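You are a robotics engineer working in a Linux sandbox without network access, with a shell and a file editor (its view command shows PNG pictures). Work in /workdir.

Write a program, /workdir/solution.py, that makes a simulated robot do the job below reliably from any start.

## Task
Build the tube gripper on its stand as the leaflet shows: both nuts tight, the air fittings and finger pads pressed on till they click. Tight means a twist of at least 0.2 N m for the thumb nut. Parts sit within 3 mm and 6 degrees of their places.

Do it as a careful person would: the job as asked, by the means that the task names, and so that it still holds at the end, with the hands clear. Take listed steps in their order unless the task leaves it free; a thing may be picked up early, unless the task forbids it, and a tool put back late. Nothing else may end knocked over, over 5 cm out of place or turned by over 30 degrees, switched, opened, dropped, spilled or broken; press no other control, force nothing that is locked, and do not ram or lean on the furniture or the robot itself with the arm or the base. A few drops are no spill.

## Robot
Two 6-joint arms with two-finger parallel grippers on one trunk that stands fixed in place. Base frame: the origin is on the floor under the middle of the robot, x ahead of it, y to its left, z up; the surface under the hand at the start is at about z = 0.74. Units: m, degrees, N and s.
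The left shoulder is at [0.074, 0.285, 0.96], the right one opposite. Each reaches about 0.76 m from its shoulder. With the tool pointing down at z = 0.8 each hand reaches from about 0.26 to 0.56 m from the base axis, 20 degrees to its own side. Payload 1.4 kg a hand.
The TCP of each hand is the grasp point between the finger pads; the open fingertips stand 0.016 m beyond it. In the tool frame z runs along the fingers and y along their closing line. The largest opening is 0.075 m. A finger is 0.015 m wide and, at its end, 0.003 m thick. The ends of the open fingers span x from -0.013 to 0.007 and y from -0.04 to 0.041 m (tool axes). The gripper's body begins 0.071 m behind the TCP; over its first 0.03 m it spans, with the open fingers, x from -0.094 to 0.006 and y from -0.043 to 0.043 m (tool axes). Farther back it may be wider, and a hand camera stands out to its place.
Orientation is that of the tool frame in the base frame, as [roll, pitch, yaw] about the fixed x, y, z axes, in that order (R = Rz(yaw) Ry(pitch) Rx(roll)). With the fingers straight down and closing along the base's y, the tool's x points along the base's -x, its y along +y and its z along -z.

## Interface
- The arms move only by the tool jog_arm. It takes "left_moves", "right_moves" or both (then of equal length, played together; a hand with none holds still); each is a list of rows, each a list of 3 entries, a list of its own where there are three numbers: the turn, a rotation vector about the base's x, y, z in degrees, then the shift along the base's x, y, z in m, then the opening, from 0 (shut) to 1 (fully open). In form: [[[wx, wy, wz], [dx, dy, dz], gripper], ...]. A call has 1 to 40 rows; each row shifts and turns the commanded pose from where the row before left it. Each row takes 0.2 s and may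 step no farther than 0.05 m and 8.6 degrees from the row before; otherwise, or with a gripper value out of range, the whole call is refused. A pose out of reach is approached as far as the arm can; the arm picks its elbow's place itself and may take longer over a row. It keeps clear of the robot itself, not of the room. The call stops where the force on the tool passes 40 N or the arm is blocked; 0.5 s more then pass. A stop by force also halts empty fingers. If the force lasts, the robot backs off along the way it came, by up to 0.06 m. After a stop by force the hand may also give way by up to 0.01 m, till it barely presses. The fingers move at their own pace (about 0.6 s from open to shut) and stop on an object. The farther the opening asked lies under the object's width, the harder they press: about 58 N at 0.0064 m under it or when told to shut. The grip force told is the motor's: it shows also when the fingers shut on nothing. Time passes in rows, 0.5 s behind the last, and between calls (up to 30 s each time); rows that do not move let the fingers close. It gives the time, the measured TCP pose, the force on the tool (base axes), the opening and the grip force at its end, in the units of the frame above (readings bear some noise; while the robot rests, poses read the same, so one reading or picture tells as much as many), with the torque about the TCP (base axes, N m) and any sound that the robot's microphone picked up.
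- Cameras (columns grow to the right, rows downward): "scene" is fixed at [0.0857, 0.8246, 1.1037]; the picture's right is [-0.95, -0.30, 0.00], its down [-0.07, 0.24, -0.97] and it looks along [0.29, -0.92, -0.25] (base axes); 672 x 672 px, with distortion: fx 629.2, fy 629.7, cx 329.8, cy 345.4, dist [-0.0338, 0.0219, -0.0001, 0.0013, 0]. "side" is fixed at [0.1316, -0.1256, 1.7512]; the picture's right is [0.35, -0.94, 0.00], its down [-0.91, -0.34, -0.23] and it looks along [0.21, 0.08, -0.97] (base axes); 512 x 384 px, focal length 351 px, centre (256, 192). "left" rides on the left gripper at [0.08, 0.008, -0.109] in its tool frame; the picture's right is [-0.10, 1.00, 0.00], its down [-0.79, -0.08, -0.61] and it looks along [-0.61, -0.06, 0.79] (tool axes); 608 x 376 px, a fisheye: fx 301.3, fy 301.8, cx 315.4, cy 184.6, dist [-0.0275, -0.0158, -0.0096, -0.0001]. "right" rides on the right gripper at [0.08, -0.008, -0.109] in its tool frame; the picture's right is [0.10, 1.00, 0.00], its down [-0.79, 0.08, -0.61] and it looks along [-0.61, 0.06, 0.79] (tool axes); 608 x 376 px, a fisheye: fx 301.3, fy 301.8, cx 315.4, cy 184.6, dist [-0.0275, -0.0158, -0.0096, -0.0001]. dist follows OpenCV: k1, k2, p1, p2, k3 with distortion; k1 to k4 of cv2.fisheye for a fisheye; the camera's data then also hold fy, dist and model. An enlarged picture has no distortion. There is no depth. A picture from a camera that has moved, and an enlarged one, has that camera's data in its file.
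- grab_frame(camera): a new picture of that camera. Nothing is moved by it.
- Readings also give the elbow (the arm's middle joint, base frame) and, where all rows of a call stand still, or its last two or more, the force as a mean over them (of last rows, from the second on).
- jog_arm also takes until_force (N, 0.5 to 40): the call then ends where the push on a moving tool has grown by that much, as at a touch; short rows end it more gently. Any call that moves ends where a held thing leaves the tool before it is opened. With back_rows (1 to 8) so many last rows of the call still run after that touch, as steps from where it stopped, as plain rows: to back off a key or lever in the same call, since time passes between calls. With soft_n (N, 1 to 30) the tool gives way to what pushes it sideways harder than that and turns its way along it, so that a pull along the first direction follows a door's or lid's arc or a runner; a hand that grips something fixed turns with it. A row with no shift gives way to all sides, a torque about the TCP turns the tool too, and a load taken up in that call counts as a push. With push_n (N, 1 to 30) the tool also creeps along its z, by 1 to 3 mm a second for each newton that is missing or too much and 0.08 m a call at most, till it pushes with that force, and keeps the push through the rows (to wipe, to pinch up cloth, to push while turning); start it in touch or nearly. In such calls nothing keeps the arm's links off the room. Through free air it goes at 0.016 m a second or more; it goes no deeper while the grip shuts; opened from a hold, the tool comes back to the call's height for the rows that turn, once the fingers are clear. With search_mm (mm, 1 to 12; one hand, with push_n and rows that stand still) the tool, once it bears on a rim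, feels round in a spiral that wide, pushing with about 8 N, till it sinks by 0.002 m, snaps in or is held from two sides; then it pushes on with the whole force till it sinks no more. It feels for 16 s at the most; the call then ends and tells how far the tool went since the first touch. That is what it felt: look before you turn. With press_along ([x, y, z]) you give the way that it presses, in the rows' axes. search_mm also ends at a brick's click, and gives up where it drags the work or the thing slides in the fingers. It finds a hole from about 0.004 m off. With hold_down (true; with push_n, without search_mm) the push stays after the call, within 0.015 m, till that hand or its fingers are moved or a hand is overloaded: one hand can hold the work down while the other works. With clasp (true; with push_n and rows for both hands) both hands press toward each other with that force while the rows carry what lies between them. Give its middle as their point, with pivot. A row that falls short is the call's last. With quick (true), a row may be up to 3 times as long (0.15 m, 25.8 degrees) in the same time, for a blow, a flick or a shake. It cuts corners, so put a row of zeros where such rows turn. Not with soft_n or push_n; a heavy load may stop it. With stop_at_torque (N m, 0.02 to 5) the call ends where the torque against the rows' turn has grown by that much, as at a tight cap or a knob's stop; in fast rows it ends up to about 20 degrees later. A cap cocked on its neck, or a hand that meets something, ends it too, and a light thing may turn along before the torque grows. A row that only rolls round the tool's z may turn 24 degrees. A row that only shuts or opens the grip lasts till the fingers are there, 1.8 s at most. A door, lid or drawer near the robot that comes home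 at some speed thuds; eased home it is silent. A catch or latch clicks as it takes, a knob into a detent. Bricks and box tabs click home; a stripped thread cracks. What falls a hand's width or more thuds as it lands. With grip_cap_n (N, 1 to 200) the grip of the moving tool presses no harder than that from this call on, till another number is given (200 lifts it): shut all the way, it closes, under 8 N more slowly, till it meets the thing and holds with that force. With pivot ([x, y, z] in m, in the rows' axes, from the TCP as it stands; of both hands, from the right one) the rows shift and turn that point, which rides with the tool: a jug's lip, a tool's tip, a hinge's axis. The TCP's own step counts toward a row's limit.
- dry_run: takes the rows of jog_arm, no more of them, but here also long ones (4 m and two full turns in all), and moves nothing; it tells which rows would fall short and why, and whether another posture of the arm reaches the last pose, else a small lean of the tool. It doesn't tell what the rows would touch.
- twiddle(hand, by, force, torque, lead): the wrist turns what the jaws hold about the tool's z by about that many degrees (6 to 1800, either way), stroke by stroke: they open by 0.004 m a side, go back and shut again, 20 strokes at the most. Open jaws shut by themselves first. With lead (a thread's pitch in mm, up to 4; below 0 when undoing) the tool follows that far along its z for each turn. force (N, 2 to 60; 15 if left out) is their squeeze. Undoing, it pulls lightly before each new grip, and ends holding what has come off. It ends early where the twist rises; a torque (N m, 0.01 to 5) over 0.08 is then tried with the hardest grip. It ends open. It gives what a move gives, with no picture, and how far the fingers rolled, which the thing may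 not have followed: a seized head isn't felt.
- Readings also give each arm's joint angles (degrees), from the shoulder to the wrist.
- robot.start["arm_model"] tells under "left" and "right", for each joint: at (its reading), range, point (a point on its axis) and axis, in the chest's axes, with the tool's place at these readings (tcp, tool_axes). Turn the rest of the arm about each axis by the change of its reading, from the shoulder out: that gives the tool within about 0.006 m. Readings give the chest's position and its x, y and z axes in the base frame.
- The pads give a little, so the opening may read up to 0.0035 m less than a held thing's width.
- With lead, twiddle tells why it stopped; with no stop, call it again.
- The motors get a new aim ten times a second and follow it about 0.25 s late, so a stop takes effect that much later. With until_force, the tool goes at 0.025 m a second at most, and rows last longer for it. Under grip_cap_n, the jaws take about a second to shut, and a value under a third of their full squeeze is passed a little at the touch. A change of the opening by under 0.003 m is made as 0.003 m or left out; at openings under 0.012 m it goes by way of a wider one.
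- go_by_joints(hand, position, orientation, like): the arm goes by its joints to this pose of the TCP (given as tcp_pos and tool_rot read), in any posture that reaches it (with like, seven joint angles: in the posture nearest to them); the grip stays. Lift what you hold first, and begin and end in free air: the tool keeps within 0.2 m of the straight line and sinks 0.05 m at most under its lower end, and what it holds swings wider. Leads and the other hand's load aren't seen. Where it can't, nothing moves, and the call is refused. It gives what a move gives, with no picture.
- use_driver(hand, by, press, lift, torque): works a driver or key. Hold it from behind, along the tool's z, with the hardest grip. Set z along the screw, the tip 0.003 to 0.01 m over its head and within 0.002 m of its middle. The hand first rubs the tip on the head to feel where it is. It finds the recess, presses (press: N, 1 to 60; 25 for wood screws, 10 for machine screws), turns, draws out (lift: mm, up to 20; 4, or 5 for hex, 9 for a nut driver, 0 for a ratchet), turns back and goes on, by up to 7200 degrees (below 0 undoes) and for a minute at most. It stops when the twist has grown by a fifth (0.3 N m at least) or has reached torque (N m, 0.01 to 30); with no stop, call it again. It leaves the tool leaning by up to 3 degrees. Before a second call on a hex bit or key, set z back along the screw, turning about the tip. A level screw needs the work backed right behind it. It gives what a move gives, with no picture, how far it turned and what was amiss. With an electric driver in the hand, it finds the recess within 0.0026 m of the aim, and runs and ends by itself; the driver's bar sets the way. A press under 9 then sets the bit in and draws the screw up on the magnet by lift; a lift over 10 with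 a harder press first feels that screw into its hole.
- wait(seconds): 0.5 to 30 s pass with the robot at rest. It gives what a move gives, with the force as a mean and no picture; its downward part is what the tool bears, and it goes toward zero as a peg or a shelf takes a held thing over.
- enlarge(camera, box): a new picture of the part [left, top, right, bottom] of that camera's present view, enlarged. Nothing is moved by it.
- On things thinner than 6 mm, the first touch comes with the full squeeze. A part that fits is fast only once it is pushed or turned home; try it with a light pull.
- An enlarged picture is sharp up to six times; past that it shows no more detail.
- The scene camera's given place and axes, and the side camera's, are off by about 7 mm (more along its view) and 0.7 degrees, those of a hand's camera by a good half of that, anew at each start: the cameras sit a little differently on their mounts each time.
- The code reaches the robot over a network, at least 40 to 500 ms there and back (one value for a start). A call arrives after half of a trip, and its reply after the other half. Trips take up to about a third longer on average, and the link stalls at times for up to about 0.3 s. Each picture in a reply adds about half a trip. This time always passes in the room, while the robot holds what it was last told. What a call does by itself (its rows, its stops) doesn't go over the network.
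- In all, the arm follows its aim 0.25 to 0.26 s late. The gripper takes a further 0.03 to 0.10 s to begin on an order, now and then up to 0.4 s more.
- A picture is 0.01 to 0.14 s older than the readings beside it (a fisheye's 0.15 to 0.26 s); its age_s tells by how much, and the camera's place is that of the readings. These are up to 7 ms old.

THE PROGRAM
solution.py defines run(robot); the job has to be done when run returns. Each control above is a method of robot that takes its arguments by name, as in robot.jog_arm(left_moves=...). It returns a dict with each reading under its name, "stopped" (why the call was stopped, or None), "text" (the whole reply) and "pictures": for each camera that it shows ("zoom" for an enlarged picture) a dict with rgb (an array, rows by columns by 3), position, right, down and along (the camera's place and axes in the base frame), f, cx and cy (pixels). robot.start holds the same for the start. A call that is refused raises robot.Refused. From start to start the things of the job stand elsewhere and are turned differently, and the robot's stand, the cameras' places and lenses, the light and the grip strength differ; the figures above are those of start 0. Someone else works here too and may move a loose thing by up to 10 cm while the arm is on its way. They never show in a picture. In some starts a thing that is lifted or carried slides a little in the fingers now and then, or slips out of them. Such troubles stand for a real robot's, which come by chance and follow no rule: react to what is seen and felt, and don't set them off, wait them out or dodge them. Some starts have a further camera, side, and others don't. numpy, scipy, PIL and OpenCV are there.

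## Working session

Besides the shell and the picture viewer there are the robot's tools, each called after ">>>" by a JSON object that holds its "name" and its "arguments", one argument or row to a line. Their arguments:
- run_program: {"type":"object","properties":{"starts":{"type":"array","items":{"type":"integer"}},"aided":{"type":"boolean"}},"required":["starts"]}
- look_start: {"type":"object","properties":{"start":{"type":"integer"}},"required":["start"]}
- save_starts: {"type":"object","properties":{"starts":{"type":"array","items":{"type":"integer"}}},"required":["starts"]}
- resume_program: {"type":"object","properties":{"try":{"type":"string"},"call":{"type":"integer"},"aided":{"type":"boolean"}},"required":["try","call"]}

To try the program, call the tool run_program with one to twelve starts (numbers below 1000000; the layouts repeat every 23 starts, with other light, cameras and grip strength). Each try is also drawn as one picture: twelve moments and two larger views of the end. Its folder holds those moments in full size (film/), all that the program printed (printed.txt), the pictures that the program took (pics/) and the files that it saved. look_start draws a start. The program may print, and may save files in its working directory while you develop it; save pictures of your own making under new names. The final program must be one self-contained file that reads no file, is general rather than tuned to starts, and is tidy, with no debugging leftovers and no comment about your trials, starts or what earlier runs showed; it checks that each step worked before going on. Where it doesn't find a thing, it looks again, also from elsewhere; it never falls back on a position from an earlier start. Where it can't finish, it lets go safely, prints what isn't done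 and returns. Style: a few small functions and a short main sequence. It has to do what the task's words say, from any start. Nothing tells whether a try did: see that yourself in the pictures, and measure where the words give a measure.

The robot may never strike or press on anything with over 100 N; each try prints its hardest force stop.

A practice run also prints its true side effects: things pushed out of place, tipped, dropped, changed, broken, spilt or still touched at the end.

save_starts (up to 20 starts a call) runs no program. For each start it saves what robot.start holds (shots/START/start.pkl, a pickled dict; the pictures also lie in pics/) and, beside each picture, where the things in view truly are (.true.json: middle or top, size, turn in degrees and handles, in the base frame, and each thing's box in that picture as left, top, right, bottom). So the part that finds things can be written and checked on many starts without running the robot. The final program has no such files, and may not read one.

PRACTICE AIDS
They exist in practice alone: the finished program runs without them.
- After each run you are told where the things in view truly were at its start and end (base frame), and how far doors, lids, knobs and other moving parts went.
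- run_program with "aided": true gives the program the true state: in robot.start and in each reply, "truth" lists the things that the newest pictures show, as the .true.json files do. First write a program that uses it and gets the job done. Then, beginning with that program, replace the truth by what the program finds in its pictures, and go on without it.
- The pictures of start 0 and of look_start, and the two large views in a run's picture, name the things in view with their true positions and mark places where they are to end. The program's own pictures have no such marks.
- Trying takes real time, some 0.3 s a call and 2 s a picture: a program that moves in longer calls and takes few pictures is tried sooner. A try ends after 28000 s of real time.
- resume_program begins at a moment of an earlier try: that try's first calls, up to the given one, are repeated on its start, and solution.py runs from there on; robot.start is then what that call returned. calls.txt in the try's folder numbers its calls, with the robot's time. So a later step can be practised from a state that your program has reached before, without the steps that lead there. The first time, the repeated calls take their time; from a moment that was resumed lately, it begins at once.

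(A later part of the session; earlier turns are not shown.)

```bash
cd /workdir; wc -l src/*.py; cat src/m_main.py
```

```text
   134 src/a_math.py
    82 src/b_shape.py
   105 src/c_parts.py
   189 src/d_vision.py
   154 src/e_find.py
   129 src/f_arm.py
   121 src/g_space.py
   348 src/h_look.py
   138 src/i_plan.py
   219 src/j_hand.py
   263 src/k_fit.py
   116 src/l_haul.py
    32 src/m_main.py
  2030 total
# ---------------------------------------------------------------- the job

def stow(bench):
    """Lets go safely and takes both hands out of the way."""
    recover(bench)
    for arm in bench.arms:
        with contextlib.suppress(Trouble):
            bench.swing(arm, arm.rest)


def persist(bench, action, *details):
    """Does something that may need up to three tries."""
    for _ in range(2):
        try:
            return action(bench, *details)
        except Trouble as trouble:
            recover(bench, trouble)
    return action(bench, *details)


def run(robot):
    bench = Bench(robot)
    try:
        persist(bench, calibrate)
        persist(bench, take_stock)
        bring_near(bench)
        for step in STEPS:
            install(bench, step)
        print("The gripper is built.")
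    except (Trouble, robot.Refused) as trouble:
        print(f"Stopped: {trouble}. Not fitted: " + ", ".join(step.kind for step in STEPS[bench.done:]))
    stow(bench)
```

```bash
cd /workdir; cat src/c_parts.py; cat src/h_look.py
```

```text
# ---------------------------------------------------------------- the kit and the hand

ANY, GREY, BLACK, YELLOW, GOLD, ORANGE, RED, BLUE = range(8)
BOTH = (-1, 1)


def finger_pieces(width, sections):
    """Both fingers as convex pieces; a section gives z, the back edge, the inner face's relief and the thickness."""
    cuts = [[(x, width / 2 + relief + y, z) for x in (back, 6) for y in (0, thick)]
            for z, back, relief, thick in sections]
    return [(np.array(a + b) * [1, side, 1], BLACK) for a, b in zip(cuts, cuts[1:]) for side in BOTH]


FINGER = ((16, -6.7, 0, 2.85), (-10.65, -29, 0.65, 6.9), (-30, -47.3, 2.1, 13.5), (-56, -90, 3, 22), (-74, -94, 3, 22))


@functools.cache
def hand(width):
    """The gripper in the tool frame: fingers, rail, motor, and last the camera's stalk and the camera."""
    body = (slab(104, 88, -92, -70, -42), rod(62, -200, -92, -44, 0, 8), slab(90, 24, -135, -119, 32),
            place(at(80, 0, -109) @ spin(Y, -37.6), slab(28, 44, -28, 0)))
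    return Shape(finger_pieces(width, FINGER) + [(piece, BLACK) for piece in body], step=5)


def fingertips(width):
    shape = Shape(finger_pieces(width, FINGER[:3]), step=0.8)
    shape.edges = shape.edges[(abs(shape.edges[:, 5]) > 0.3) | (shape.edges[:, 2] > 15.9)]
    return shape


def fitting(colour):
    stem = np.vstack([ring(3.6, 0), rod(5.9, 1.8, 12)])
    solids = [(stem, GOLD), (rod(14.4, 12, 18), GOLD), (rod(13.7, 18, 37.6), colour)]
    return Shape(solids, [(ring(4.9, 37.7), ANY)], 0.8)


def body():
    solids = [(slab(152, 40, 0, 6.8), GREY), (slab(45.2, 29.6, 6.8, 62), GREY), (slab(59.6, 15.5, 62, 68), GREY),
              (slab(57.8, 26, 26, 54, 0, 28), BLACK), (slab(58, 38, 32, 48, 0, -34), GREY)]
    marks = []
    for side, colour in zip(BOTH, (RED, BLUE)):
        solids += [(slab(17.6, 19.6, 68, 76, 18 * side), GREY), (slab(6, 10, 76, 119, 18 * side), GREY)]
        marks += [(ring(7.1, 6.8, 62 * side), ANY), (ring(9.3, 6.8, 36 * side, 11), ANY),
                  (rect(10.8, 8.6, 54, 16 * side, 31.2), BLACK), (ring(20.8, 48, 16 * side, -40), colour),
                  (ring(6.3, 48, 16 * side, -40), ANY)]
    return Shape(solids, marks, 2)


def pad():
    ribs = [place(at(8 * side, y, 10) @ spin(Y, 90 * side), rect(16, 1.7, 0)) for side in BOTH for y in (-5, 5)]
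    return Shape([(slab(16, 20, 0, 10), ORANGE), (slab(15.8, 19.8, 10, 19.8), ORANGE)],
                 [(outline, ORANGE) for outline in ribs + [rect(8.5, 12.6, 0)[::-1]]], 0.8)


# Each part's origin is the middle of its underside as it is fitted; the stand's lies on its block between the studs.
SHAPES = {
    "stand": Shape([(slab(188.9, 118.9, -27.6, -11.9, 0, -10.2), BLACK), (slab(152, 48, -11.9, 0), GREY)]
                   + [(rod(5.8, 0, 33.5, 62 * side, 0, 16), ANY) for side in BOTH],
                   [(rect(180.4, 14.3, -11.7, 0, -59.1), YELLOW)]
                   + [(ring(8.6, 0, 36 * side, 10.8), BLACK) for side in BOTH], 2.5),
    "dowel": Shape([(np.vstack([rod(8, 1.6, 30.4), rod(5.7, 0, 32)]), ANY)], step=0.8),
    "spacer": Shape([(slab(152, 44, 0.3, 12), BLUE)],
                    [(ring(size, z, x * side, y)[::way], ANY) for side in BOTH for z, way in ((12, 1), (0.3, -1))
                     for size, x, y in ((7.3, 62, 0), (9.5, 36, 11))], 2),
    "body": body(),
    "nut": Shape([(rod(15, 0, 4.3), GOLD), (rod(25.5, 4.3, 16, corners=32), GOLD)],
                 [(ring(7.3, 16), ANY), (ring(7.3, 0)[::-1], ANY)], 0.8),
    "sensor": Shape([(slab(10, 8, 0, 36.8), YELLOW), (slab(9.85, 7.8, 36.8, 44), BLACK)], step=0.8),
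    "red fitting": fitting(RED),
    "blue fitting": fitting(BLUE),
    "finger": Shape([(slab(16, 19.9, 0, 34), BLACK)],
                    [(rect(6.4, 10.4, 34), BLACK), (rect(6.4, 10.4, 0)[::-1], BLACK)], 0.8),
    "pad": pad(),
    "board": Shape([(slab(600, 320, -10, 0), ANY), (slab(165, 24, 0, 12.5, 202.5, 100), GREY),
                    (slab(80, 24, 0, 15, 157.5, 35), GREY)]
                   + [(slab(8, 60, 0, 10, x, -55), GREY) for x in (-250, -160)],
                   [(ring(size, 12.5, x, 100), BLACK) for x, size in ((135, 9), (180, 7), (225, 9), (270, 7))], 4),
    "parcel": Shape([(slab(120, 112, -10, 65, 0, 4), ANY), (slab(95, 95, 65, 66, 0, -31), ANY)], step=3),
    "leaflet": Shape([(np.vstack([rect(480, 200, -10, 80, 365), rect(480, 20, 290, 80, 455)]), ANY)], step=50),
    "robot": Shape([(slab(250, 980, 800, 900, 40), ANY)]
                   + [(rod(130, 900, 1020, 60, 300 * side, 8), ANY) for side in BOTH], step=50),
}

# The leaflet's steps: the part, its seat on the stand, the height above it at which it meets its hole or post, the
# height to which it slides under a light push, and that push.
Step = collections.namedtuple("Step", "kind seat entry proud push")
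STEPS = ([Step("dowel", at(36 * side, 10.8, -12), 12, 0, 2) for side in BOTH]
         + [Step("spacer", at(), 33.5, 0, 2), Step("body", at(z=12), 21.5, 0, 2)]
         + [Step("nut", at(62 * side, 0, 18.8), 14.7, 6.5, 2) for side in BOTH]
         + [Step("sensor", at(16 * side, 31.2, 42), 24, 0, 2) for side in BOTH]
         + [Step("red fitting", at(-16, -40, 48), 12, 5.5, 7), Step("blue fitting", at(16, -40, 48), 12, 5.5, 7)]
         + [Step("finger", at(18 * side, 0, 88), 43, 0, 2) for side in BOTH]
         + [Step("pad", at(18 * side, 0, 122), 9, 1.5, 7) for side in BOTH])
CLICKING = ("red fitting", "blue fitting", "pad")
END_FOR_END = ("dowel", "spacer", "finger")


@functools.cache
def built(count):
    """The shape of the stand after that many steps."""
    members = [(SHAPES["stand"], np.eye(4))] + [(SHAPES[step.kind], step.seat) for step in STEPS[:count]]
    return Shape([(place(T, corners), colour) for shape, T in members for corners, colour in shape.solids],
                 [(place(T, corners), colour) for shape, T in members for corners, colour in shape.marks], 1.5)


# ---------------------------------------------------------------- looking round

def look(bench, point, radius, distance, azimuth=0, slant=20, arms=None):
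    """A view of a point past shut fingers, from as near that azimuth and slant as an arm gets."""
    choices = np.meshgrid(range(-100, 101, 10), range(3, 76, 8), (0.85, 1, 1.2, 1.5, 1.9))
    azimuths, slants, factors = np.reshape(choices, (3, -1))
    relief, options = bench.relief(), []
    others = [planes for planes in planes_of(bench.things) if outside([planes], point) > 3]
    for arm in arms or [arm for arm in bench.arms if not arm.load]:
        T = downward(heading(point - arm.base) + azimuths, slants - 19)
        eyes = point - (distance * factors)[:, None] * (T[:, :3, :3] @ unit(np.array([-0.33, 0, 0.94])))
        T[:, :3, 3] = eyes - T[:, :3, :3] @ arm.mount[:3, 3]
        q = arm.reach(T)
        cost = (0.5 * abs(azimuths - azimuth) + abs(slants - slant) + 60 * abs(factors - 1)
                + 0.08 * abs(q - arm.goal).sum(1) + 60 * hidden(others, eyes, point))
        fine = np.flatnonzero((arm.leeway(q) > 5) & (T[:, 1, 3] * arm.sign > -160))
        fine = fine[np.argsort(cost[fine])[:400]]
        options += [(cost[i], arm, q[i]) for i in fine[relief.clears(T[fine], 0, 16, 20)]]
    if not options:
        raise Trouble("no camera gets a view")
    _, arm, q = min(options, key=by_first)
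    bench.travel(arm, q, 0)
    return arm.shoot(point, radius)


def fit_mount(bench, arm):
    """Finds how the camera sits on the hand from where it sees the fingertips."""
    for yaw in (20, -30, 70):
        bench.travel(arm, arm.reach(at(340, 400 * arm.sign, 985) @ downward(yaw * arm.sign)), 75)
        arm.drive(75)
        view = arm.shoot(arm.tool(arm.q)[:3, 3], 62)
        view.camera, view.eye, view.hand, shape = arm.mount, arm.mount[:3, 3], [], fingertips(arm.width)
        fit = max((refine(view, shape, T, np.eye(4), spread(0.3, 4.5), (), (12, 8, 5, 3, 2))
                   for reach in (8, 16) for T in search(view, shape, np.eye(4), reach)), key=by_merit)
        if fit.support > 0.68:
            arm.mount = inv(fit.T) @ arm.mount
            return
    raise Trouble(f"the {arm.side} camera does not make out its fingers")


class Calibration:
    """Solves for each arm's joint offsets, camera mount and footing, and for the landmarks' poses, from sightings."""

    def __init__(self, arms):
        self.arms, self.mounts = arms, np.array([arm.mount for arm in arms])
        self.sightings, self.marks, self.guesses = {}, [], []
        self.doubts = [1.3, 0.7, 0.7, 1.9, 1.3, 3, *[0.3] * 6, 0.5, 0.5, 0.01, 3, 3, 3] * 2

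    def add(self, mark, doubts):
        self.marks.append(mark)
        self.guesses.append(mark.T)
        self.doubts += doubts

    def sight(self, views, mark, reach, cov):
        for view in views:
            view.locate()
            fit = match(view, mark, [other for other in self.marks if other is not mark], reach, cov)
            if fit.support > 0.45 and fit.merit > 40:
                self.sightings[view, mark] = inv(view.camera) @ fit.T, fit.cov
                self.adjust()
        for view in views:
            view.locate()

    def corrections(self, x):
        """For both arms: the joints' offsets, the mounts and the footings."""
        own, bases = x[:36].reshape(2, 18), at(*np.array([arm.base for arm in self.arms]).T)
        return own[:, :6], nudge(own[:, 6:12]) @ self.mounts, bases @ nudge(own[:, 12:]) @ inv(bases)

    def adjust(self):
        seen, covs = map(np.array, zip(*self.sightings.values()))
        arms, marks = np.array([(self.arms.index(view.arm), self.marks.index(mark)) for view, mark in self.sightings]).T
        bases, q = np.array([self.arms[i].base for i in arms]).T, np.array([view.q for view, _ in self.sightings])

        def misfit(x):
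            offset, mount, footing = (both[arms] for both in self.corrections(x))
            poses = self.guesses @ nudge(x[36:].reshape(-1, 6))
            return gap(seen, inv(footing @ frames(bases, q + offset)[-1] @ mount) @ poses[marks])

        x, prior = np.zeros(len(self.doubts)), np.array(self.doubts) ** -2.0
        for round_ in range(5):
            errors = misfit(x)
            J = np.stack([misfit(x + step) - errors for step in np.eye(len(x)) / 1e3], -1) * 1e3
            total, pull = np.diag(prior), -prior * x
            for arm, error, rows, cov in zip(arms, errors, J, covs):
                play = 0.1 * rows[:, 18 * arm:18 * arm + 6]
                weight = inv(cov + play @ play.T)
                weight /= 1 + (round_ > 1) * (error @ weight @ error) / 15
                total, pull = total + rows.T @ weight @ rows, pull - rows.T @ weight @ error
            x += solve(total, pull)
        for arm, *own in zip(self.arms, *self.corrections(x)):
            arm.offset, arm.mount, arm.footing = own
        for mark, guess, step in zip(self.marks, self.guesses, x[36:].reshape(-1, 6)):
            mark.T = guess @ nudge(step)


def spot_stand(views, stand):
    """Finds the stand anew, in the view that shows it best."""
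    fits = []
    for view in views:
        for _, pixel in sorted(seeds(view, "stand", []), key=by_first)[-2:]:
            for fit in identify(view, "stand", pixel, BOARD + 3, ())[:3]:
                fits.append(refine(view, stand.shape, fit.T, fit.T, spread(2, 3)))
    fits = [fit for fit in fits if plausible("stand", fit)]
    if not fits:
        raise Trouble("the stand is not to be seen")
    T = max(fits, key=by_merit).T
    stand.T = at(*T[:2, 3], BOARD + 31) @ spin(Z, heading(T[:3, 0]))


def spot_parcel(bench, views):
    """Adds the parcel beside the board, if there is one, to the things that the hands keep clear of."""
    parcel = Thing("parcel", bench.one("board").T @ at(400, 125))
    for view in itertools.chain(views, (look(bench, parcel.middle(), 150, 350, azimuth) for azimuth in (0, 60))):
        fit = match(view, parcel, (), 35, spread([0.3, 0.3, 3], [20, 20, 1]))
        if fit.support > 0.5 and fit.merit > 150:
            return bench.things.append(Thing("parcel", fit.T))


def orbit(bench, arm, point):
    angles = (80, 20, 300), (50, 45, 280), (0, 50, 330), (-50, 45, 280), (-80, 20, 300)
    return [look(bench, point, 135, distance, azimuth, slant, [arm]) for azimuth, slant, distance in angles]


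def sample_board(arm, views, stand):
    """Takes the board's colour, as this arm's camera shows it, from round the stand."""
    around = place(stand.T, ring(1, -31, corners=90) * [270, 200, 1] - 10 * Y)
    rgb = np.vstack([view.sample(view.pixels(around)[None])[0][view.shows(around)]
                     for view in views if view.arm is arm])
    warmth = rgb[:, 0] / (rgb[:, 2] + 1)
    arm.board_colour = np.median(rgb[warmth > np.percentile(warmth, 40)], 0)


def calibrate(bench):
    """Finds the stand and the board, and calibrates both arms and their cameras on them."""
    left, right = bench.arms
    views = []
    for arm, sides in ((left, (390, 160)), (right, (-170, 50))):
        fit_mount(bench, arm)
        views += [look(bench, np.array([460, y, BOARD]), 260, 400, 35 * bench.failures, arms=[arm]) for y in sides]
        arm.board_colour = np.median(views[-1].rgb.reshape(-1, 3), 0)
    stand, calibration = Thing("stand", None), Calibration(bench.arms)
    spot_stand(views, stand)
    calibration.add(stand, [1, 1.5, 5, 20, 20, 1.5])
    views += orbit(bench, right, stand.middle()) + orbit(bench, left, stand.middle())
    for reach in (35, 6):
        calibration.sight(views, stand, reach, spread(5, 20))
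    for arm in bench.arms:
        sample_board(arm, views, stand)
    board = Thing("board", find_board(views[:4], stand.planes()))
    calibration.add(board, [0.05, 0.05, 2, 10, 10, 0.2])
    views += orbit(bench, right, place(board.T, np.array([[200, 50, 0]]))[0])
    for reach in (8, 3):
        calibration.sight(views, board, reach, spread(1, 6))
    if min(sum(view.arm is arm for view, _ in calibration.sightings) for arm in bench.arms) < 5:
        raise Trouble("the arms could not be calibrated")
    bench.things += [board, Thing("leaflet", board.T), stand]
    spot_parcel(bench, views[2:4])


def match(view, thing, others, reach, cov):
    """Fits a thing that should be within reach of where it is thought to be."""
    shape, blockers = thing.shape, blockers_of(view, others, thing.middle(), thing.shape.radius + reach)
    starts = [thing.T, slide(view, shape, thing.T, reach, blockers, min(2.5, 0.3 + reach / 15))[1]]
    for turn in (range(-12, 13, 4) if reach > 20 else [0]) if shape.radius > 50 else ():
        starts += search(view, shape, thing.T @ spin(Z, turn), 1.3 * reach, blockers)[:1 if turn else 3]
    return max((refine(view, shape, T, thing.T, cov, blockers) for T in starts), key=by_merit)


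def seat(bench, thing, view):
    """Moves a loose thing along the line of sight till it rests on what is under it, as nearly as that is known."""
    relief, way = bench.relief(thing), unit(thing.middle() - view.eye)
    racked = 11 < relief.height(thing.middle()) - BOARD < 16 and abs(thing.T[2, 2]) > 0.95
    above = (Relief((), BOARD) if racked else relief).headroom(thing.T[None], thing.shape.edges[:, :3], -4)[0]
    if -6 < above < 9:
        thing.T = at(*way * (above - np.clip(above, 0.5, 3)) / max(0.6, -way[2])) @ thing.T


def sweep(bench, attempt=0):
    """Views that cover the board and the table round it."""
    spots = [(x, y, 0) for x, way in zip((-260, -90, 80, 250), BOTH * 2) for y in (130, -90)[::way]]
    spots = place(bench.one("board").T, np.array(spots) * (1, 1.2, 0.85, 1.35)[attempt % 4])
    return [look(bench, point, 135, 330, (0, 50, -50)[attempt % 3]) for point in spots]


def on_table(bench, point):
    x, y, _ = place(inv(bench.one("board").T), point[None])[0]
    return abs(x) < 420 + 20 * bench.failures and -250 < y < 270


def confusion(view, thing, things):
    """How much of a thing lies over what is known or out of sight, and how many strange edges there are round it."""
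    hull = cv2.convexHull(np.int32(view.pixels(place(thing.T, thing.shape.corners)) / 2))
    zoom, vacant = view.zoom(thing.middle()) / 2, free_pixels(view, things, KINDS[thing.kind].colour)
    inner = cv2.fillConvexPoly(np.zeros_like(vacant), hull, 1)
    band = cv2.dilate(inner, np.ones((int(18 * zoom) | 1,) * 2)) - cv2.dilate(inner, np.ones((int(5 * zoom) | 1,) * 2))
    edges = view.maps(2)[8:, 40:-40, 40:-40].max(0) * free_pixels(view, things) / 255
    clear = (inner * cv2.erode(vacant, np.ones((int(4 * zoom) | 1,) * 2))).sum()
    return 1 - clear / max(inner.sum(), cv2.contourArea(hull), 1), (edges * band).sum() / (band.sum() + 1)


def sheen(view, dowel):
    """How much a view speaks for a steel bar there: bluish, with a gleam, the same all along, and ending there."""
    middle, axis = dowel.middle(), dowel.T[:3, 2]
    across = np.outer(np.linspace(-3.5, 3.5, 12), unit(np.cross(axis, view.eye - middle)))
    grid = middle + np.arange(-26, 27)[:, None, None] * axis + across
    red, blue, light = tones(view.sample(view.pixels(grid)), view.arm.board_colour)
    change = sum(abs(tone - tone[16:37].mean(0)).mean(1) for tone in (2 * blue, light))
    stop = min(change[:7].mean(), change[-7:].mean()) / (change[16:37].mean() + 0.02)
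    bluest, profile = np.percentile(blue[10:43], 98), light[16:37].mean(0)
    gleam = 0.2 * ramp(profile.max() - profile[[0, -1]].max(), 0.2, 0.45)
    unlike = 0.5 * ramp(bluest, 0.25, 0.17) + (bluest > 0.47 or np.median(red[10:43]) < -0.25 or profile.max() < -0.6)
    return np.clip(0.2 * (stop - 2.2) + gleam, -0.4 * (abs(axis[2]) < 0.7), 0.2) - unlike


def cap(view, dowel):
    """How much a view speaks for the end of an upright steel bar there: a disc that is even, bluish and stands out."""
    top, circle = dowel.middle() + 16 * dowel.T[:3, 2] * np.sign(dowel.T[2, 2]), ring(2, 0, corners=16)
    around = place(facing(view.eye - top), circle)
    rings = top + np.array([0.7 * circle, 1.8 * circle, 5.5 * around, 7 * around])
    _, blue, light = tones(view.sample(view.pixels(rings)), view.arm.board_colour)
    contrast = max(tone[:2].mean() - np.median(tone[2:]) for tone in (blue, light / 5))
    even, bluish = ramp(light[:2].std(), 0.12, 0.05), ramp(blue[:2].mean(), 0.1, 0.2)
    return 0.35 * ramp(contrast, 0.03, 0.11) * even * bluish - 0.1


def credit(view, kind, fit, things):
    """How much a fit speaks for a thing of that kind; a true one comes well above zero."""
    thing, score = Thing(kind, fit.T), min(fit.support - KINDS[kind].support, fit.colour - 0.3)
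    if thing.shape.radius < 50:
        overlap, clutter = confusion(view, thing, things)
        plain = kind == "finger" or kind == "dowel" and (fit.support < 0.72 or abs(fit.T[2, 2]) < 0.9)
        score -= max(0, overlap - 0.15) * (0.9 if plain else 0.3) + max(0, clutter - 0.3)
    if kind == "dowel":
        score += sheen(view, thing) + (cap(view, thing) if abs(fit.T[2, 2]) > 0.9 else 0)
    return score


def overhang(bench, points):
    """How far the outermost of some points lies beyond the board's edge."""
    return (abs(place(inv(bench.one("board").T), points)[..., :2]) - [300, 160]).max((-2, -1))


def floors(bench, point):
    """The heights at which something near a point may rest."""
    beyond, top = overhang(bench, point[None]), Relief(bench.all("board") + bench.all("stand")).height(point, 4)
    return [floor for floor, there in ((TABLE, beyond > -16), (BOARD, beyond < 16), (top, top > BOARD + 1)) if there]


def candidates(bench, kind, views, patience):
    """Things of a kind that the views may show and that are not known yet, the likeliest first."""
    found = [(1, Thing(kind, bench.one("board").T @ at(x, 35))) for x in (135, 180) if kind == "sensor"]
    cues = [(cue, view, pixel, view.points(pixel[None], BOARD + 10)[0])
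            for view in views for cue, pixel in seeds(view, kind, bench.things)]
    cues = sorted((cue for cue in cues if on_table(bench, cue[3])), key=lambda cue: -cue[0])
    for _, view, pixel, point in cues[:(18 if kind == "dowel" else 3) * (3 + patience)]:
        if not any(score > 0.25 and hidden(thing.planes(), view.points(pixel[None], 700), view.eye, 3)[0]
                   for score, thing in found):
            floor = np.mean(floors(bench, point)[:2])
            fits = identify(view, kind, pixel, floor, blockers_of(view, bench.things, point, 40))
            scored = [(credit(view, kind, fit, bench.things), Thing(kind, fit.T)) for fit in fits[:3]]
            found += sorted(scored, key=by_first)[-1:]
    return [thing for score, thing in sorted(found, key=by_first)[::-1] if score > -0.02 - 0.015 * patience]


def inspect(bench, thing, arms=None):
    """Looks closely at a supposed thing, from more sides till it is clear how it lies. Tells whether it is there."""
    shape, kind, others, views, poses = thing.shape, thing.kind, bench.without(thing), [], [thing.T]
    for azimuth, slant in ((0, 30), (70, 45), (-70, 45)):
        view = look(bench, thing.middle(), shape.radius + 26, 165 + 1.3 * shape.radius, azimuth, slant, arms)
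        views.append(view)
        blockers = blockers_of(view, others, thing.middle(), shape.radius + 20)
        expected = view.pixels(place(thing.T, telling(kind)[None]))[0]
        spots = sorted((pixel for _, pixel in seeds(view, kind, others)), key=lambda pixel: norm(pixel - expected))
        spots = [pixel for pixel in spots[:1] if 5 < norm(pixel - expected) / view.zoom(thing.middle()) < 28]
        for pixel, floor in itertools.product([expected] + spots, floors(bench, thing.middle())):
            poses += [T for fit in identify(view, kind, pixel, floor, blockers)[:4] for T in ends(kind, fit.T)]
        table = [[match(view, Thing(kind, T), others, 8, spread(4, 4)) for view in views] for T in poses]
        middles = np.array([[thing.middle(fit.T) for fit in row] for row in table])
        merits = [sum(fit.merit for fit in row) for row in table] - 6 * len(views) * norm(middles.std(1), axis=1)
        n = merits.argmax()
        credits = np.array([credit(view, kind, fit, others) for view, fit in zip(views, table[n])])
        best = table[n][credits.argmax()]
        if credits.max() < -0.15 * (thing in bench.things):
            return False
        sense = sum(right_way_round(view, kind, fit.T, others) for view, fit in zip(views, table[n]))
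        thing.T = ends(kind, best.T)[sense < 0]
        seat(bench, thing, views[credits.argmax()])
        rivals = [merit for merit, row, middle in zip(merits, table, middles)
                  if not alike(shape, row[0].T, best.T) or norm((middle - middles[n]).mean(0)) > 6]
        if merits[n] > max(rivals, default=0) + 0.2 * best.merit and credits.sum() > 0.22 and sense:
            break
    return np.sort(credits)[-2:].sum() > 0.2


def gather(bench, kind, views, patience):
    """Adds the things of a kind that the views show and a closer look confirms."""
    def vacant(thing):
        point = thing.middle()
        return (bench.relief().height(point, -8) < point[2] + 5 or kind == "sensor" or bench.unknown > TABLE) and all(
            norm(point - other.middle()) > 9 for other in bench.parts())

    tried = []
    for thing in candidates(bench, kind, views, patience) if bench.lacks(kind) else ():
        point = thing.middle()
        misses = sum(other.kind == kind and norm(other.middle() - point) < 14 for other in bench.phantoms)
        if bench.lacks(kind) and misses <= patience and vacant(thing) and all(norm(point - old) > 12 for old in tried):
            tried.append(point)
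            with contextlib.suppress(Trouble):
                found = inspect(bench, thing) and vacant(thing)
                (bench.things if found else bench.phantoms).append(thing)


def review(bench, views):
    """Forgets the loose parts that the views should show but do not, unless a closer look finds them."""
    for thing in bench.parts():
        others, corners = bench.without(thing), place(thing.T, thing.shape.corners)
        fits = [match(view, thing, others, 4, spread(2, 3)) for view in views if view.frames(corners).all()
                and view.shows(thing.middle()[None], blockers_of(view, others, thing.middle(), 5))[0]]
        with contextlib.suppress(Trouble):
            if fits and not any(plausible(thing.kind, fit) for fit in fits) and not inspect(bench, thing):
                bench.things.remove(thing)


def learn(bench, views, patience):
    """Adds all the parts that are not known yet and that the views show."""
    for kind in list(KINDS)[1:]:
        gather(bench, kind, views, patience)
        bench.unknown = TALLEST if bench.lacks("body") else TABLE


def survey(bench, needed, near=None):
    """Looks for the parts that are not known, near a point first and then all over, till a needed one is found."""
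    for attempt in range(0 if near is None else -1, 5):
        views = [look(bench, near, 135, 330)] if attempt < 0 else sweep(bench, attempt + bench.failures)
        review(bench, views if attempt < 0 or bench.failures else [])
        learn(bench, views, 1 + 2 * max(attempt, 0))
        if bench.all(needed):
            return
    raise Trouble(f"no {needed} is to be seen")


def take_stock(bench):
    """Looks for all the parts, and once more if some are missing."""
    survey(bench, "body")
    if any(map(bench.lacks, HOLDS)):
        learn(bench, sweep(bench, 1), 3)
```

```bash
cd /workdir; cat src/k_fit.py; cat src/e_find.py
```

```text
# ---------------------------------------------------------------- fitting parts

# Offsets at which to feel for a hole: along the camera's line of sight, where pictures tell least, and across it.
TAPS = ((0, 0), (0, 0), (1, 0), (-1, 0), (0, 1), (0, -1), (0, 0), (2, 0), (-2, 0), (1, 1), (-1, -1), (1, -1), (-1, 1),
        (0, 2), (0, -2), (3, 0), (-3, 0))
SHAKES = ((0, 0), (3, 0), (0, 3), (-3, 0), (0, -3))


def watch(bench, arm, step, reach=9):
    """Corrects the stand's pose from what the arm sees round a seat."""
    middle = Thing(step.kind, bench.one("stand").T @ step.seat).middle()
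    fit_stand(bench, arm.shoot(middle, 45 + SHAPES[step.kind].radius), reach)


def push_home(arm, most, clicks):
    """Pushes down where the tool is, harder and harder, till more than that many clicks have been heard."""
    start = arm.tool(arm.goal)
    with contextlib.suppress(Stopped):
        for force in range(10, most + 1, 4):
            if arm.clicks == clicks and norm((arm.under_load() - start)[:2, 3]) < 5:
                arm.drive(arm.command(arm.goal, -force * Z), pace=6)
    arm.drive(arm.command(arm.goal), pace=15)


class Seating:
    """A part in a hand, at its seat. Heights and offsets are the part's own, from where it is to end."""

    def __init__(self, stand, step, move, seat):
        self.stand, self.step, self.move, self.seat = stand, step, move, seat
        self.arm, self.thing, self.clicks = move.arm, move.arm.load, move.arm.clicks
        self.slack = 0  # how much higher than thought the rim was felt

    def tool(self, height, offset=(0, 0)):
        return self.stand.T @ at(*offset, height + self.slack) @ self.seat @ inv(self.arm.hold)

    def position(self):
        T = inv(self.stand.T) @ self.arm.under_load() @ self.arm.hold
        return self.thing.middle(T) - self.thing.middle(self.seat) - self.slack * Z

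    def push(self, height, offset, force, pace=4):
        """Pushes the part down towards a height, and tells at which it ends."""
        with contextlib.suppress(Stopped):
            self.arm.glide(self.tool(height, offset), pace, -force * Z)
        if not self.arm.holds():
            raise Trouble(f"the {self.step.kind} slipped out")
        return self.position()[2]


def line_up(bench, seating):
    """Looks again at the part in the fingers and at its seat, from just above it."""
    arm, step = seating.arm, seating.step
    arm.glide(seating.tool(step.entry + 15))
    feel_hold(bench, arm)
    if not bench.relief().clears(seating.tool(step.proud)[None], seating.move.release, 0, -3)[0]:
        raise Trouble(f"the {step.kind} has slid too far in the fingers")
    arm.settle(seating.tool(step.entry + 7), 1.5, 1)
    watch(bench, arm, step, 3)


def find_hole(bench, seating):
    """Taps round the seat with the part till it sinks in. Tells how high it then is, and the offset."""
    arm, step, centre = seating.arm, seating.step, np.zeros(2)
    sight = unit((inv(seating.stand.T) @ seating.tool(0) @ arm.mount - seating.seat)[:3, 3])
    axes = spin(Z, heading(sight))[:2, :2] * [1.2 + 0.6 * norm(sight[:2]) ** 2, 1.2]
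    for tap in TAPS:
        offset = centre + axes @ tap
        if not any(tap):
            line_up(bench, seating)
        arm.settle(seating.tool(step.entry + (6 if any(tap) else 3), offset), 0.8)
        height = seating.push(step.entry - 9, offset, step.push)
        drift = seating.position()[:2] - offset
        if norm(drift) > 5.5:  # it has slid off to one side
            centre -= 3 * unit(drift)
            arm.glide(seating.tool(step.entry + 6, offset + drift))
        elif height < step.entry - 3.5:
            return height, offset
        seating.slack = np.clip(seating.slack + height - step.entry, seating.slack, 6)
    raise Trouble(f"the {step.kind} does not go in")


def slide_in(seating, height, offset):
    """Works a part that has found its hole all the way down."""
    arm, step = seating.arm, seating.step
    for more, shake in zip((3, 4, 5, 6, 6), SHAKES):
        before, height = height, seating.push(step.proud - 2, offset + shake, step.push + more)
        if height < step.proud + (3.5 if height > before - 1 else 1.5):
            break
    if height < -5 and arm.clicks == seating.clicks and step.proud:
        raise Trouble(f"the {step.kind} has gone down beside its place")
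    height = seating.push(max(height, 0), offset, step.push, 12)
    if step.kind in CLICKING:
        push_home(arm, 26, seating.clicks)
    elif seating.push(height, offset, 0, 12) + seating.slack > step.entry - 3.5:
        raise Trouble(f"the {step.kind} jams")


def insert(bench, step, thing):
    """Takes a part to its seat, feels for the hole, slides the part in and lets go."""
    stand = bench.one("stand")
    ways = [np.eye(4)] + [about(thing.shape.middle, spin(Y, 180))] * (step.kind in END_FOR_END)
    spare = 4 * (step.kind == "pad")  # the fingertips must stay well above the finger under a pad
    move = fetch(bench, thing, stand.T @ step.seat @ at(z=-spare) @ np.array(ways), step.entry + 20 + spare)
    seating = Seating(stand, step, move, at(z=spare) @ inv(stand.T) @ move.T)
    approach(bench, move.arm, seating.tool(step.entry), 15)
    watch(bench, move.arm, step)
    bench.touched = True
    slide_in(seating, *find_hole(bench, seating))
    bench.things.remove(thing)
    with counting_on(bench, thing):
        release(bench, move.arm, move.release)


@contextlib.contextmanager
def counting_on(bench, thing):
    """For a while, takes a thing to be there."""
    bench.things.append(thing)
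    try:
        yield
    finally:
        bench.things = bench.without(thing)


def sighted(bench, step):
    """The step's part as it is seen on its hole or post, or None."""
    stand, shape, fits = bench.one("stand"), SHAPES[step.kind], []
    for azimuth in (0, 70, -70):
        top = place(stand.T @ step.seat, Z[None] * (shape.corners[:, 2].max() - 6))[0]
        with counting_on(bench, Thing(step.kind, stand.T @ step.seat @ at(z=step.proud))):
            view = look(bench, top, 40 + shape.radius, 170 + shape.radius, azimuth, 45)
            fit_stand(bench, view)
        blockers = blockers_of(view, bench.things, top, shape.radius)
        fits += [refine(view, shape, T, T, spread(1, [0.6, 0.6, 3]), blockers, (5, 3, 2))
                 for T in stand.T @ step.seat @ at(z=np.arange(0, step.entry + 2, 2.5))]
        if plausible(step.kind, max(fits, key=by_merit)):
            return Thing(step.kind, max(fits, key=by_merit).T)
    return None


def press(bench, step, thing):
    """Presses on a push-fit part with the shut fingertips."""
    stand, relief, top = bench.one("stand"), bench.relief(), thing.shape.corners[:, 2].max()
    yaws, leans = np.mgrid[0:360:15, -40:41:10].reshape(2, -1)
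    spot = inv(stand.T) @ thing.T @ at(*bench.dice.uniform(-1, 1, 2), top)
    touches = spot @ downward(yaws, leans) @ at(-6 * np.sign(leans), 0, -16)
    options = []
    for arm in bench.arms:
        q = arm.reach(stand.T @ touches)
        room = elbow_room(arm, relief, stand.T @ touches, 30)
        for i in np.flatnonzero((room > 4) & relief.clears(at(z=-5) @ stand.T @ touches, 0, 6)):
            give = arm.strain(q[i], thing.middle(), -30 * Z, 0)
            if arm.leeway(q[i] + give) > -6:
                options.append(((leans[i] / 15) ** 2 + abs(give).max() / 4 + max(0, 15 - room[i]) / 5
                                + 2 * bench.dice.random(), arm, touches[i]))
    if not options:
        raise Unreachable(f"no finger gets at the {step.kind}")
    _, arm, touch = min(options, key=by_first)
    clicks = arm.clicks
    with counting_on(bench, thing):
        approach(bench, arm, stand.T @ touch, 25, 0)
        watch(bench, arm, step)
        for _ in range(4):
            arm.settle(at(z=5) @ stand.T @ touch, 0.8)
            arm.glide(stand.T @ touch, 3, -3 * Z)
            if norm((arm.under_load() - stand.T @ touch)[:2, 3]) < 1.3:
                break
        push_home(arm, 30, clicks)
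        rise(bench, arm, 30)


def strokes(bench, step):
    """The arm and the run of grips, in the stand's frame, that turn a nut farthest at one go."""
    stand, relief, options = bench.one("stand"), bench.relief(), []
    for arm, lean in itertools.product(bench.arms, range(-60, 61, 10)):
        grips = step.seat @ at(z=13.5) @ downward(-np.arange(0, 720, 3), lean) @ at(z=-8)
        fine = elbow_room(arm, relief, stand.T @ grips, 25) > 3
        fine[fine] = relief.clears(stand.T @ grips[fine], 35, 4, 1)
        runs = [list(run) for usable, run in itertools.groupby(range(len(grips)), fine.__getitem__) if usable]
        options += [(len(run) / (1 + (lean / 35) ** 2) * (1 + 0.2 * bench.failures * bench.dice.random()),
                     arm, grips[run]) for run in runs if len(run) > 4]
    if not options:
        raise Unreachable("no hand gets at the nut")
    return max(options, key=by_first)[1:]


def screw(bench, step):
    """Turns a nut down, stroke by stroke, till the fingers slip on it against a firm twist. Tells whether they did."""
    stand = bench.one("stand")
    arm, grips = strokes(bench, step)
    approach(bench, arm, stand.T @ grips[0], 30, 35)
    watch(bench, arm, step)
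    arm.settle(at(z=20) @ stand.T @ grips[0], 1.5)
    arm.settle(stand.T @ grips[0], 1)
    path = arm.reach(stand.T @ grips[np.linspace(0, len(grips) - 1, 1 + (len(grips) + 3) // 5).round().astype(int)])
    twists, stiff, firm, stroke = [0.1] * 3, 0, 0, path[:1]
    for _ in range(9 * 120 // (len(grips) - 1) + 12):
        back, stroke = [arm.command(q) for q in stroke[::-1]], path[:2] if stiff else path
        try:
            turn = [arm.command(q, -2 * Z) for q in stroke]
            reply = arm.drive(arm.command(arm.q), 35, *back, 35, 16 if stiff else 20, *turn, quick=not stiff)
            twists.append(reply[arm.side + "_wrist_torque"][2])
            twist = twists[-1] - min(np.median(twists), 0.12)
            stiff, firm = (stiff + 1, firm + (twist > max(0.22, 0.36 - 0.02 * stiff))) if twist > 0.1 else (0, 0)
        except Stopped:
            stiff += 1
        if firm > 1 and stiff > 2:
            break
    release(bench, arm, 35)
    return firm > 1


def retrieve(bench):
    """Looks round the part that was last taken in hand, if that has gone astray or given trouble."""
    last, bench.sought = bench.sought, None
    if last and (bench.failures or last not in bench.things):
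        survey(bench, last.kind, last.middle() * [1, 1, 0] + BOARD * Z)


def loose(bench, kind):
    """A loose part of a kind; it is looked for if none is known."""
    retrieve(bench)
    if not bench.all(kind):
        survey(bench, kind)
    return bench.all(kind)[bench.failures % len(bench.all(kind))]


def install(bench, step):
    """Does one step of the leaflet, and goes on trying till the part is seen to sit right and is fast."""
    seen, height, fast, presses, bench.failures = None, 0, False, 0, 0
    clicks = sum(arm.clicks for arm in bench.arms)
    for arm in bench.arms:
        arm.mishaps, arm.straightest = [], STRAIGHTEST
    for _ in range(16):
        try:
            if bench.astray:
                refind_stand(bench)
            if bench.touched:
                seen, bench.touched = sighted(bench, step), False
                height = seen and (inv(bench.one("stand").T @ step.seat) @ seen.T)[2, 3]
            clicked = step.kind in CLICKING and sum(arm.clicks for arm in bench.arms) > clicks
            if seen and height < 2.5 + 1.5 * clicked and (fast or clicked or not step.proud):
                bench.done, bench.sought = bench.done + 1, None
                bench.one("stand").shape = built(bench.done)
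                return
            bench.touched = bool(seen)
            if not seen:
                thing = loose(bench, step.kind)
                if bench.failures % 3 == 2:
                    make_room(bench, thing)
                insert(bench, step, thing)
            elif height > step.proud + 4.5 or not step.proud:
                with counting_on(bench, seen):
                    insert(bench, step, seen)
            elif step.kind == "nut":
                fast = screw(bench, step)
            else:
                press(bench, step, seen)
                presses += height < 2.5
                fast = presses > 2
        except Trouble as trouble:
            recover(bench, trouble)
    raise Trouble(f"the {step.kind} could not be fitted")


# ---------------------------------------------------------------- finding things

Kind = collections.namedtuple("Kind", "colour size support rests spins weight")
UPRIGHT, INVERTED, ON_FACE, ON_SIDE = (0, 0, 0), (0, 180, 0), (0, 90, 0), (90, 0, 0)
FITTING_RESTS = ((ON_FACE, 360), ((0, 103, 0), 360), (INVERTED, 1))

# The colour that gives a part away and the size of that patch, the edge support that a true match reaches, the
# ways it may rest (a tilt, and the range of headings that differ), how often it repeats round z, and its weight.
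KINDS = {
    "stand": Kind(YELLOW, 50, 0.45, ((UPRIGHT, 360),), 1, 0),
    "body": Kind(ANY, 70, 0.45, ((UPRIGHT, 360), ((44, 0, 0), 360), ((-51, 0, 0), 360)), 1, 5),
    "spacer": Kind(BLUE, 70, 0.5, ((UPRIGHT, 360),), 1, 2.5),
    "red fitting": Kind(RED, 13, 0.4, FITTING_RESTS, 24, 0),
    "blue fitting": Kind(BLUE, 13, 0.4, FITTING_RESTS, 24, 0),
    "pad": Kind(ORANGE, 18, 0.4, ((UPRIGHT, 180), (INVERTED, 180), (ON_FACE, 360), (ON_SIDE, 360)), 2, 0),
    "nut": Kind(GOLD, 20, 0.4, ((UPRIGHT, 1), (INVERTED, 1), *(((0, t, 0), 360) for t in (25, 50, 70, 90))), 24, 0),
    "sensor": Kind(YELLOW, 8, 0.45, ((UPRIGHT, 180), (ON_FACE, 360), (ON_SIDE, 360)), 2, 0),
    "finger": Kind(BLACK, 18, 0.5, ((UPRIGHT, 180), (ON_FACE, 180), (ON_SIDE, 180)), 2, 0),
    "dowel": Kind(ANY, 8, 0.45, ((UPRIGHT, 1), (ON_FACE, 180)), 24, 0),
}


class Thing:
    def __init__(self, kind, T):
        self.kind, self.T, self.shape = kind, T, SHAPES[kind]

    def middle(self, T=None):
        return place(self.T if T is None else T, self.shape.middle[None])[0]

    def planes(self):
        return self.shape.planes_at(self.T)


def planes_of(things):
    return [planes for thing in things for planes in thing.planes()]


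def blockers_of(view, things, point, radius):
    """The solids of those things that may stand between the view and a ball round the point."""
    near = []
    for thing in things:
        way, offset = unit(view.eye - point), thing.middle() - point
        if norm(offset - way * max(0, offset @ way)) < radius + thing.shape.radius:
            near.append(thing)
    return planes_of(near)


@functools.cache
def rests(kind):
    """For each way in which a thing may lie, its poses by heading: touching z = 0, with its middle on the z axis."""
    shape, step = SHAPES[kind], 8 if SHAPES[kind].radius > 50 else 15
    ways = [spin(Z, np.arange(0, span, step)) @ pose(tilt) @ at(*-shape.middle) for tilt, span in KINDS[kind].rests]
    return [at(z=-place(turns, shape.corners)[..., 2].min(1)) @ turns for turns in ways]


def alike(shape, A, B):
    """Whether two poses are turned the same, but for the shape's symmetry."""
    a, b = ((shape.corners - shape.middle) @ T[:3, :3].T for T in (A, B))
    return norm(a[:, None] - b, axis=2).min(1).max() < 0.18 * shape.radius


def ends(kind, T):
    """A pose and, for a pad, whose ends differ only by the hole, the same turned end for end."""
    return [T] + [T @ about(SHAPES[kind].middle, spin(Y, 180))] * (kind == "pad")


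def right_way_round(view, kind, T, things):
    """Whether a view shows that a pad's hole is at the end where its pose has it: 1 if so, -1 if not, 0 if unseen."""
    if kind != "pad":
        return 1
    top = (view.eye - T[:3, 3]) @ T[:3, 2] > 10
    face = place(T @ at(z=20 * top), np.mgrid[-5:6, -7:8, 0:1].reshape(3, -1).T)
    shown = view.shows(face, blockers_of(view, things, face.mean(0), 10)).mean() > 0.9
    if not shown or abs(unit(view.eye - face.mean(0)) @ T[:3, 2]) < 0.25:
        return 0
    hollow = tones(view.sample(view.pixels(face[None])), view.arm.board_colour)[2].std() > 0.11
    return -1 if hollow == top else 1


def free_pixels(view, things, colour=ANY):
    """The half-size picture's pixels that neither the hand nor known things account for, as far as a colour goes."""
    mask = np.ones(np.array(view.rgb.shape[:2]) // 2, np.uint8)
    pieces = [place(view.tool, corners) for corners, _ in hand(round(view.width)).solids[:-3]]
    for thing in things:
        members = (thing.shape.solids + thing.shape.marks)[thing.kind == "board":]
        pieces += [place(thing.T, corners) for corners, own in members if colour <= BLACK or own not in (GREY, BLACK)]
    for corners in pieces:
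        if ((corners - view.eye) @ view.camera[:3, 2] > 5).all():
            cv2.fillConvexPoly(mask, cv2.convexHull(np.int32(view.pixels(corners) / 2)), 0)
    return cv2.erode(mask, np.ones((5, 5), np.uint8))


def seeds(view, kind, things):
    """Pixels near which something unaccounted for might be of this kind, each with its strength."""
    maps = view.maps(2)[:, 40:-40, 40:-40] / np.float32(255)
    colour, size = KINDS[kind][:2]
    vacant = free_pixels(view, things, colour)
    size *= view.zoom(view.points(np.array([view.rgb.shape[1::-1]]) / 2, BOARD)[0]) / 2
    if colour == ANY:
        blurred = np.array([cv2.GaussianBlur(layer * vacant, (0, 0), size / 2) for layer in maps[8:]])
        cue = 6 * np.sqrt(blurred[:4] * blurred[4:]).max(0)
    else:
        patch = maps[colour] * vacant
        cue = cv2.GaussianBlur(patch, (0, 0), size / 2.5) - (colour == BLACK) * cv2.GaussianBlur(patch, (0, 0), size)
    peaks = (cue == cv2.dilate(cue, np.ones((int(size) | 1,) * 2, np.uint8))) & (cue > 0.13)
    return [(cue[v, u], np.array([u, v]) * 2 + 0.5) for v, u in np.argwhere(peaks)]


def telling(kind):
    """The middle of the faces whose colour gives a kind away."""
    faces, colour = SHAPES[kind].faces, KINDS[kind].colour
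    return faces[(faces[:, 6] == colour) | (colour == ANY), :3].mean(0)


def identify(view, kind, pixel, floor, blockers):
    """The fits of a kind, in the ways it may rest on the floor, that best explain the view round a pixel."""
    shape, guesses = SHAPES[kind], []
    reach, grain = max(0.5 * KINDS[kind].size + 6, shape.radius - 45), min(2.5, 0.4 + shape.radius / 40)
    for turns in rests(kind):
        anchors = place(turns, telling(kind)[None])[:, 0]
        poses = at(*(view.points(pixel[None], floor + anchors[0, 2]) - anchors).T) @ turns
        guesses += sorted((slide(view, shape, T, reach, blockers, grain) for T in poses), key=lambda pair: -pair[0])[:4]
    if shape.radius > 50:
        guesses = [slide(view, shape, T @ spin(Z, turn), 12, blockers, 1.5)
                   for _, T in guesses for turn in (-6, -2, 2, 6)]
    guesses = sorted(guesses, key=by_first)[:-13:-1]
    fits = [refine(view, shape, T, T, spread(6, 5), blockers) for match, T in guesses if match > 0.8 * guesses[0][0]]
    return sorted(fits, key=lambda fit: -fit.merit)


def plausible(kind, fit, stricter=0):
    return fit.support > KINDS[kind].support + stricter and fit.colour > 0.35


def find_board(views, blockers):
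    """The board's pose, from where the views show its colour rather than the table's, and then from its edges."""
    grid = np.stack(np.meshgrid(np.arange(4, 600, 6.0), np.arange(4, 600, 6.0)), -1).reshape(-1, 2)
    points = np.vstack([view.points(grid, BOARD) for view in views])
    red, blue, light = np.hstack([tones(view.sample(grid[None])[0], view.arm.board_colour) for view in views])
    vote = ((abs(blue) < 0.06) * 1.0 - (abs(blue - 0.15) < 0.06)) * (abs(red + 0.04) < 0.09) * (light > -0.5)
    best, bins = (-np.inf, None), [np.arange(-1000, 1000, 5)] * 2
    for yaw in np.arange(-105, -75):
        x, y, _ = place(spin(Z, -yaw), points).T
        cells = np.histogram2d(x, y, bins, weights=vote)[0] / (np.histogram2d(x, y, bins)[0] + 0.1)
        _, score, _, (j, i) = cv2.minMaxLoc(cv2.blur(cells, (65, 121)))
        best = max(best, (score, spin(Z, yaw) @ at(5 * i - 997.5, 5 * j - 997.5, BOARD)), key=by_first)
    T, cov = best[1], spread([0.1, 0.1, 1.5], [6, 6, 0.5])
    for reaches, view in itertools.product(((12, 8, 5), (5, 3, 2)), views):
        fit = refine(view, SHAPES["board"], T, T, cov + spread([0.01, 0.01, 0.1], [0.7, 0.7, 0.1]), blockers, reaches)
        if fit.support > 0.4:
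            T, cov = fit.T, fit.cov
    return at(*T[:2, 3], BOARD) @ spin(Z, heading(T[:3, 0]))
```

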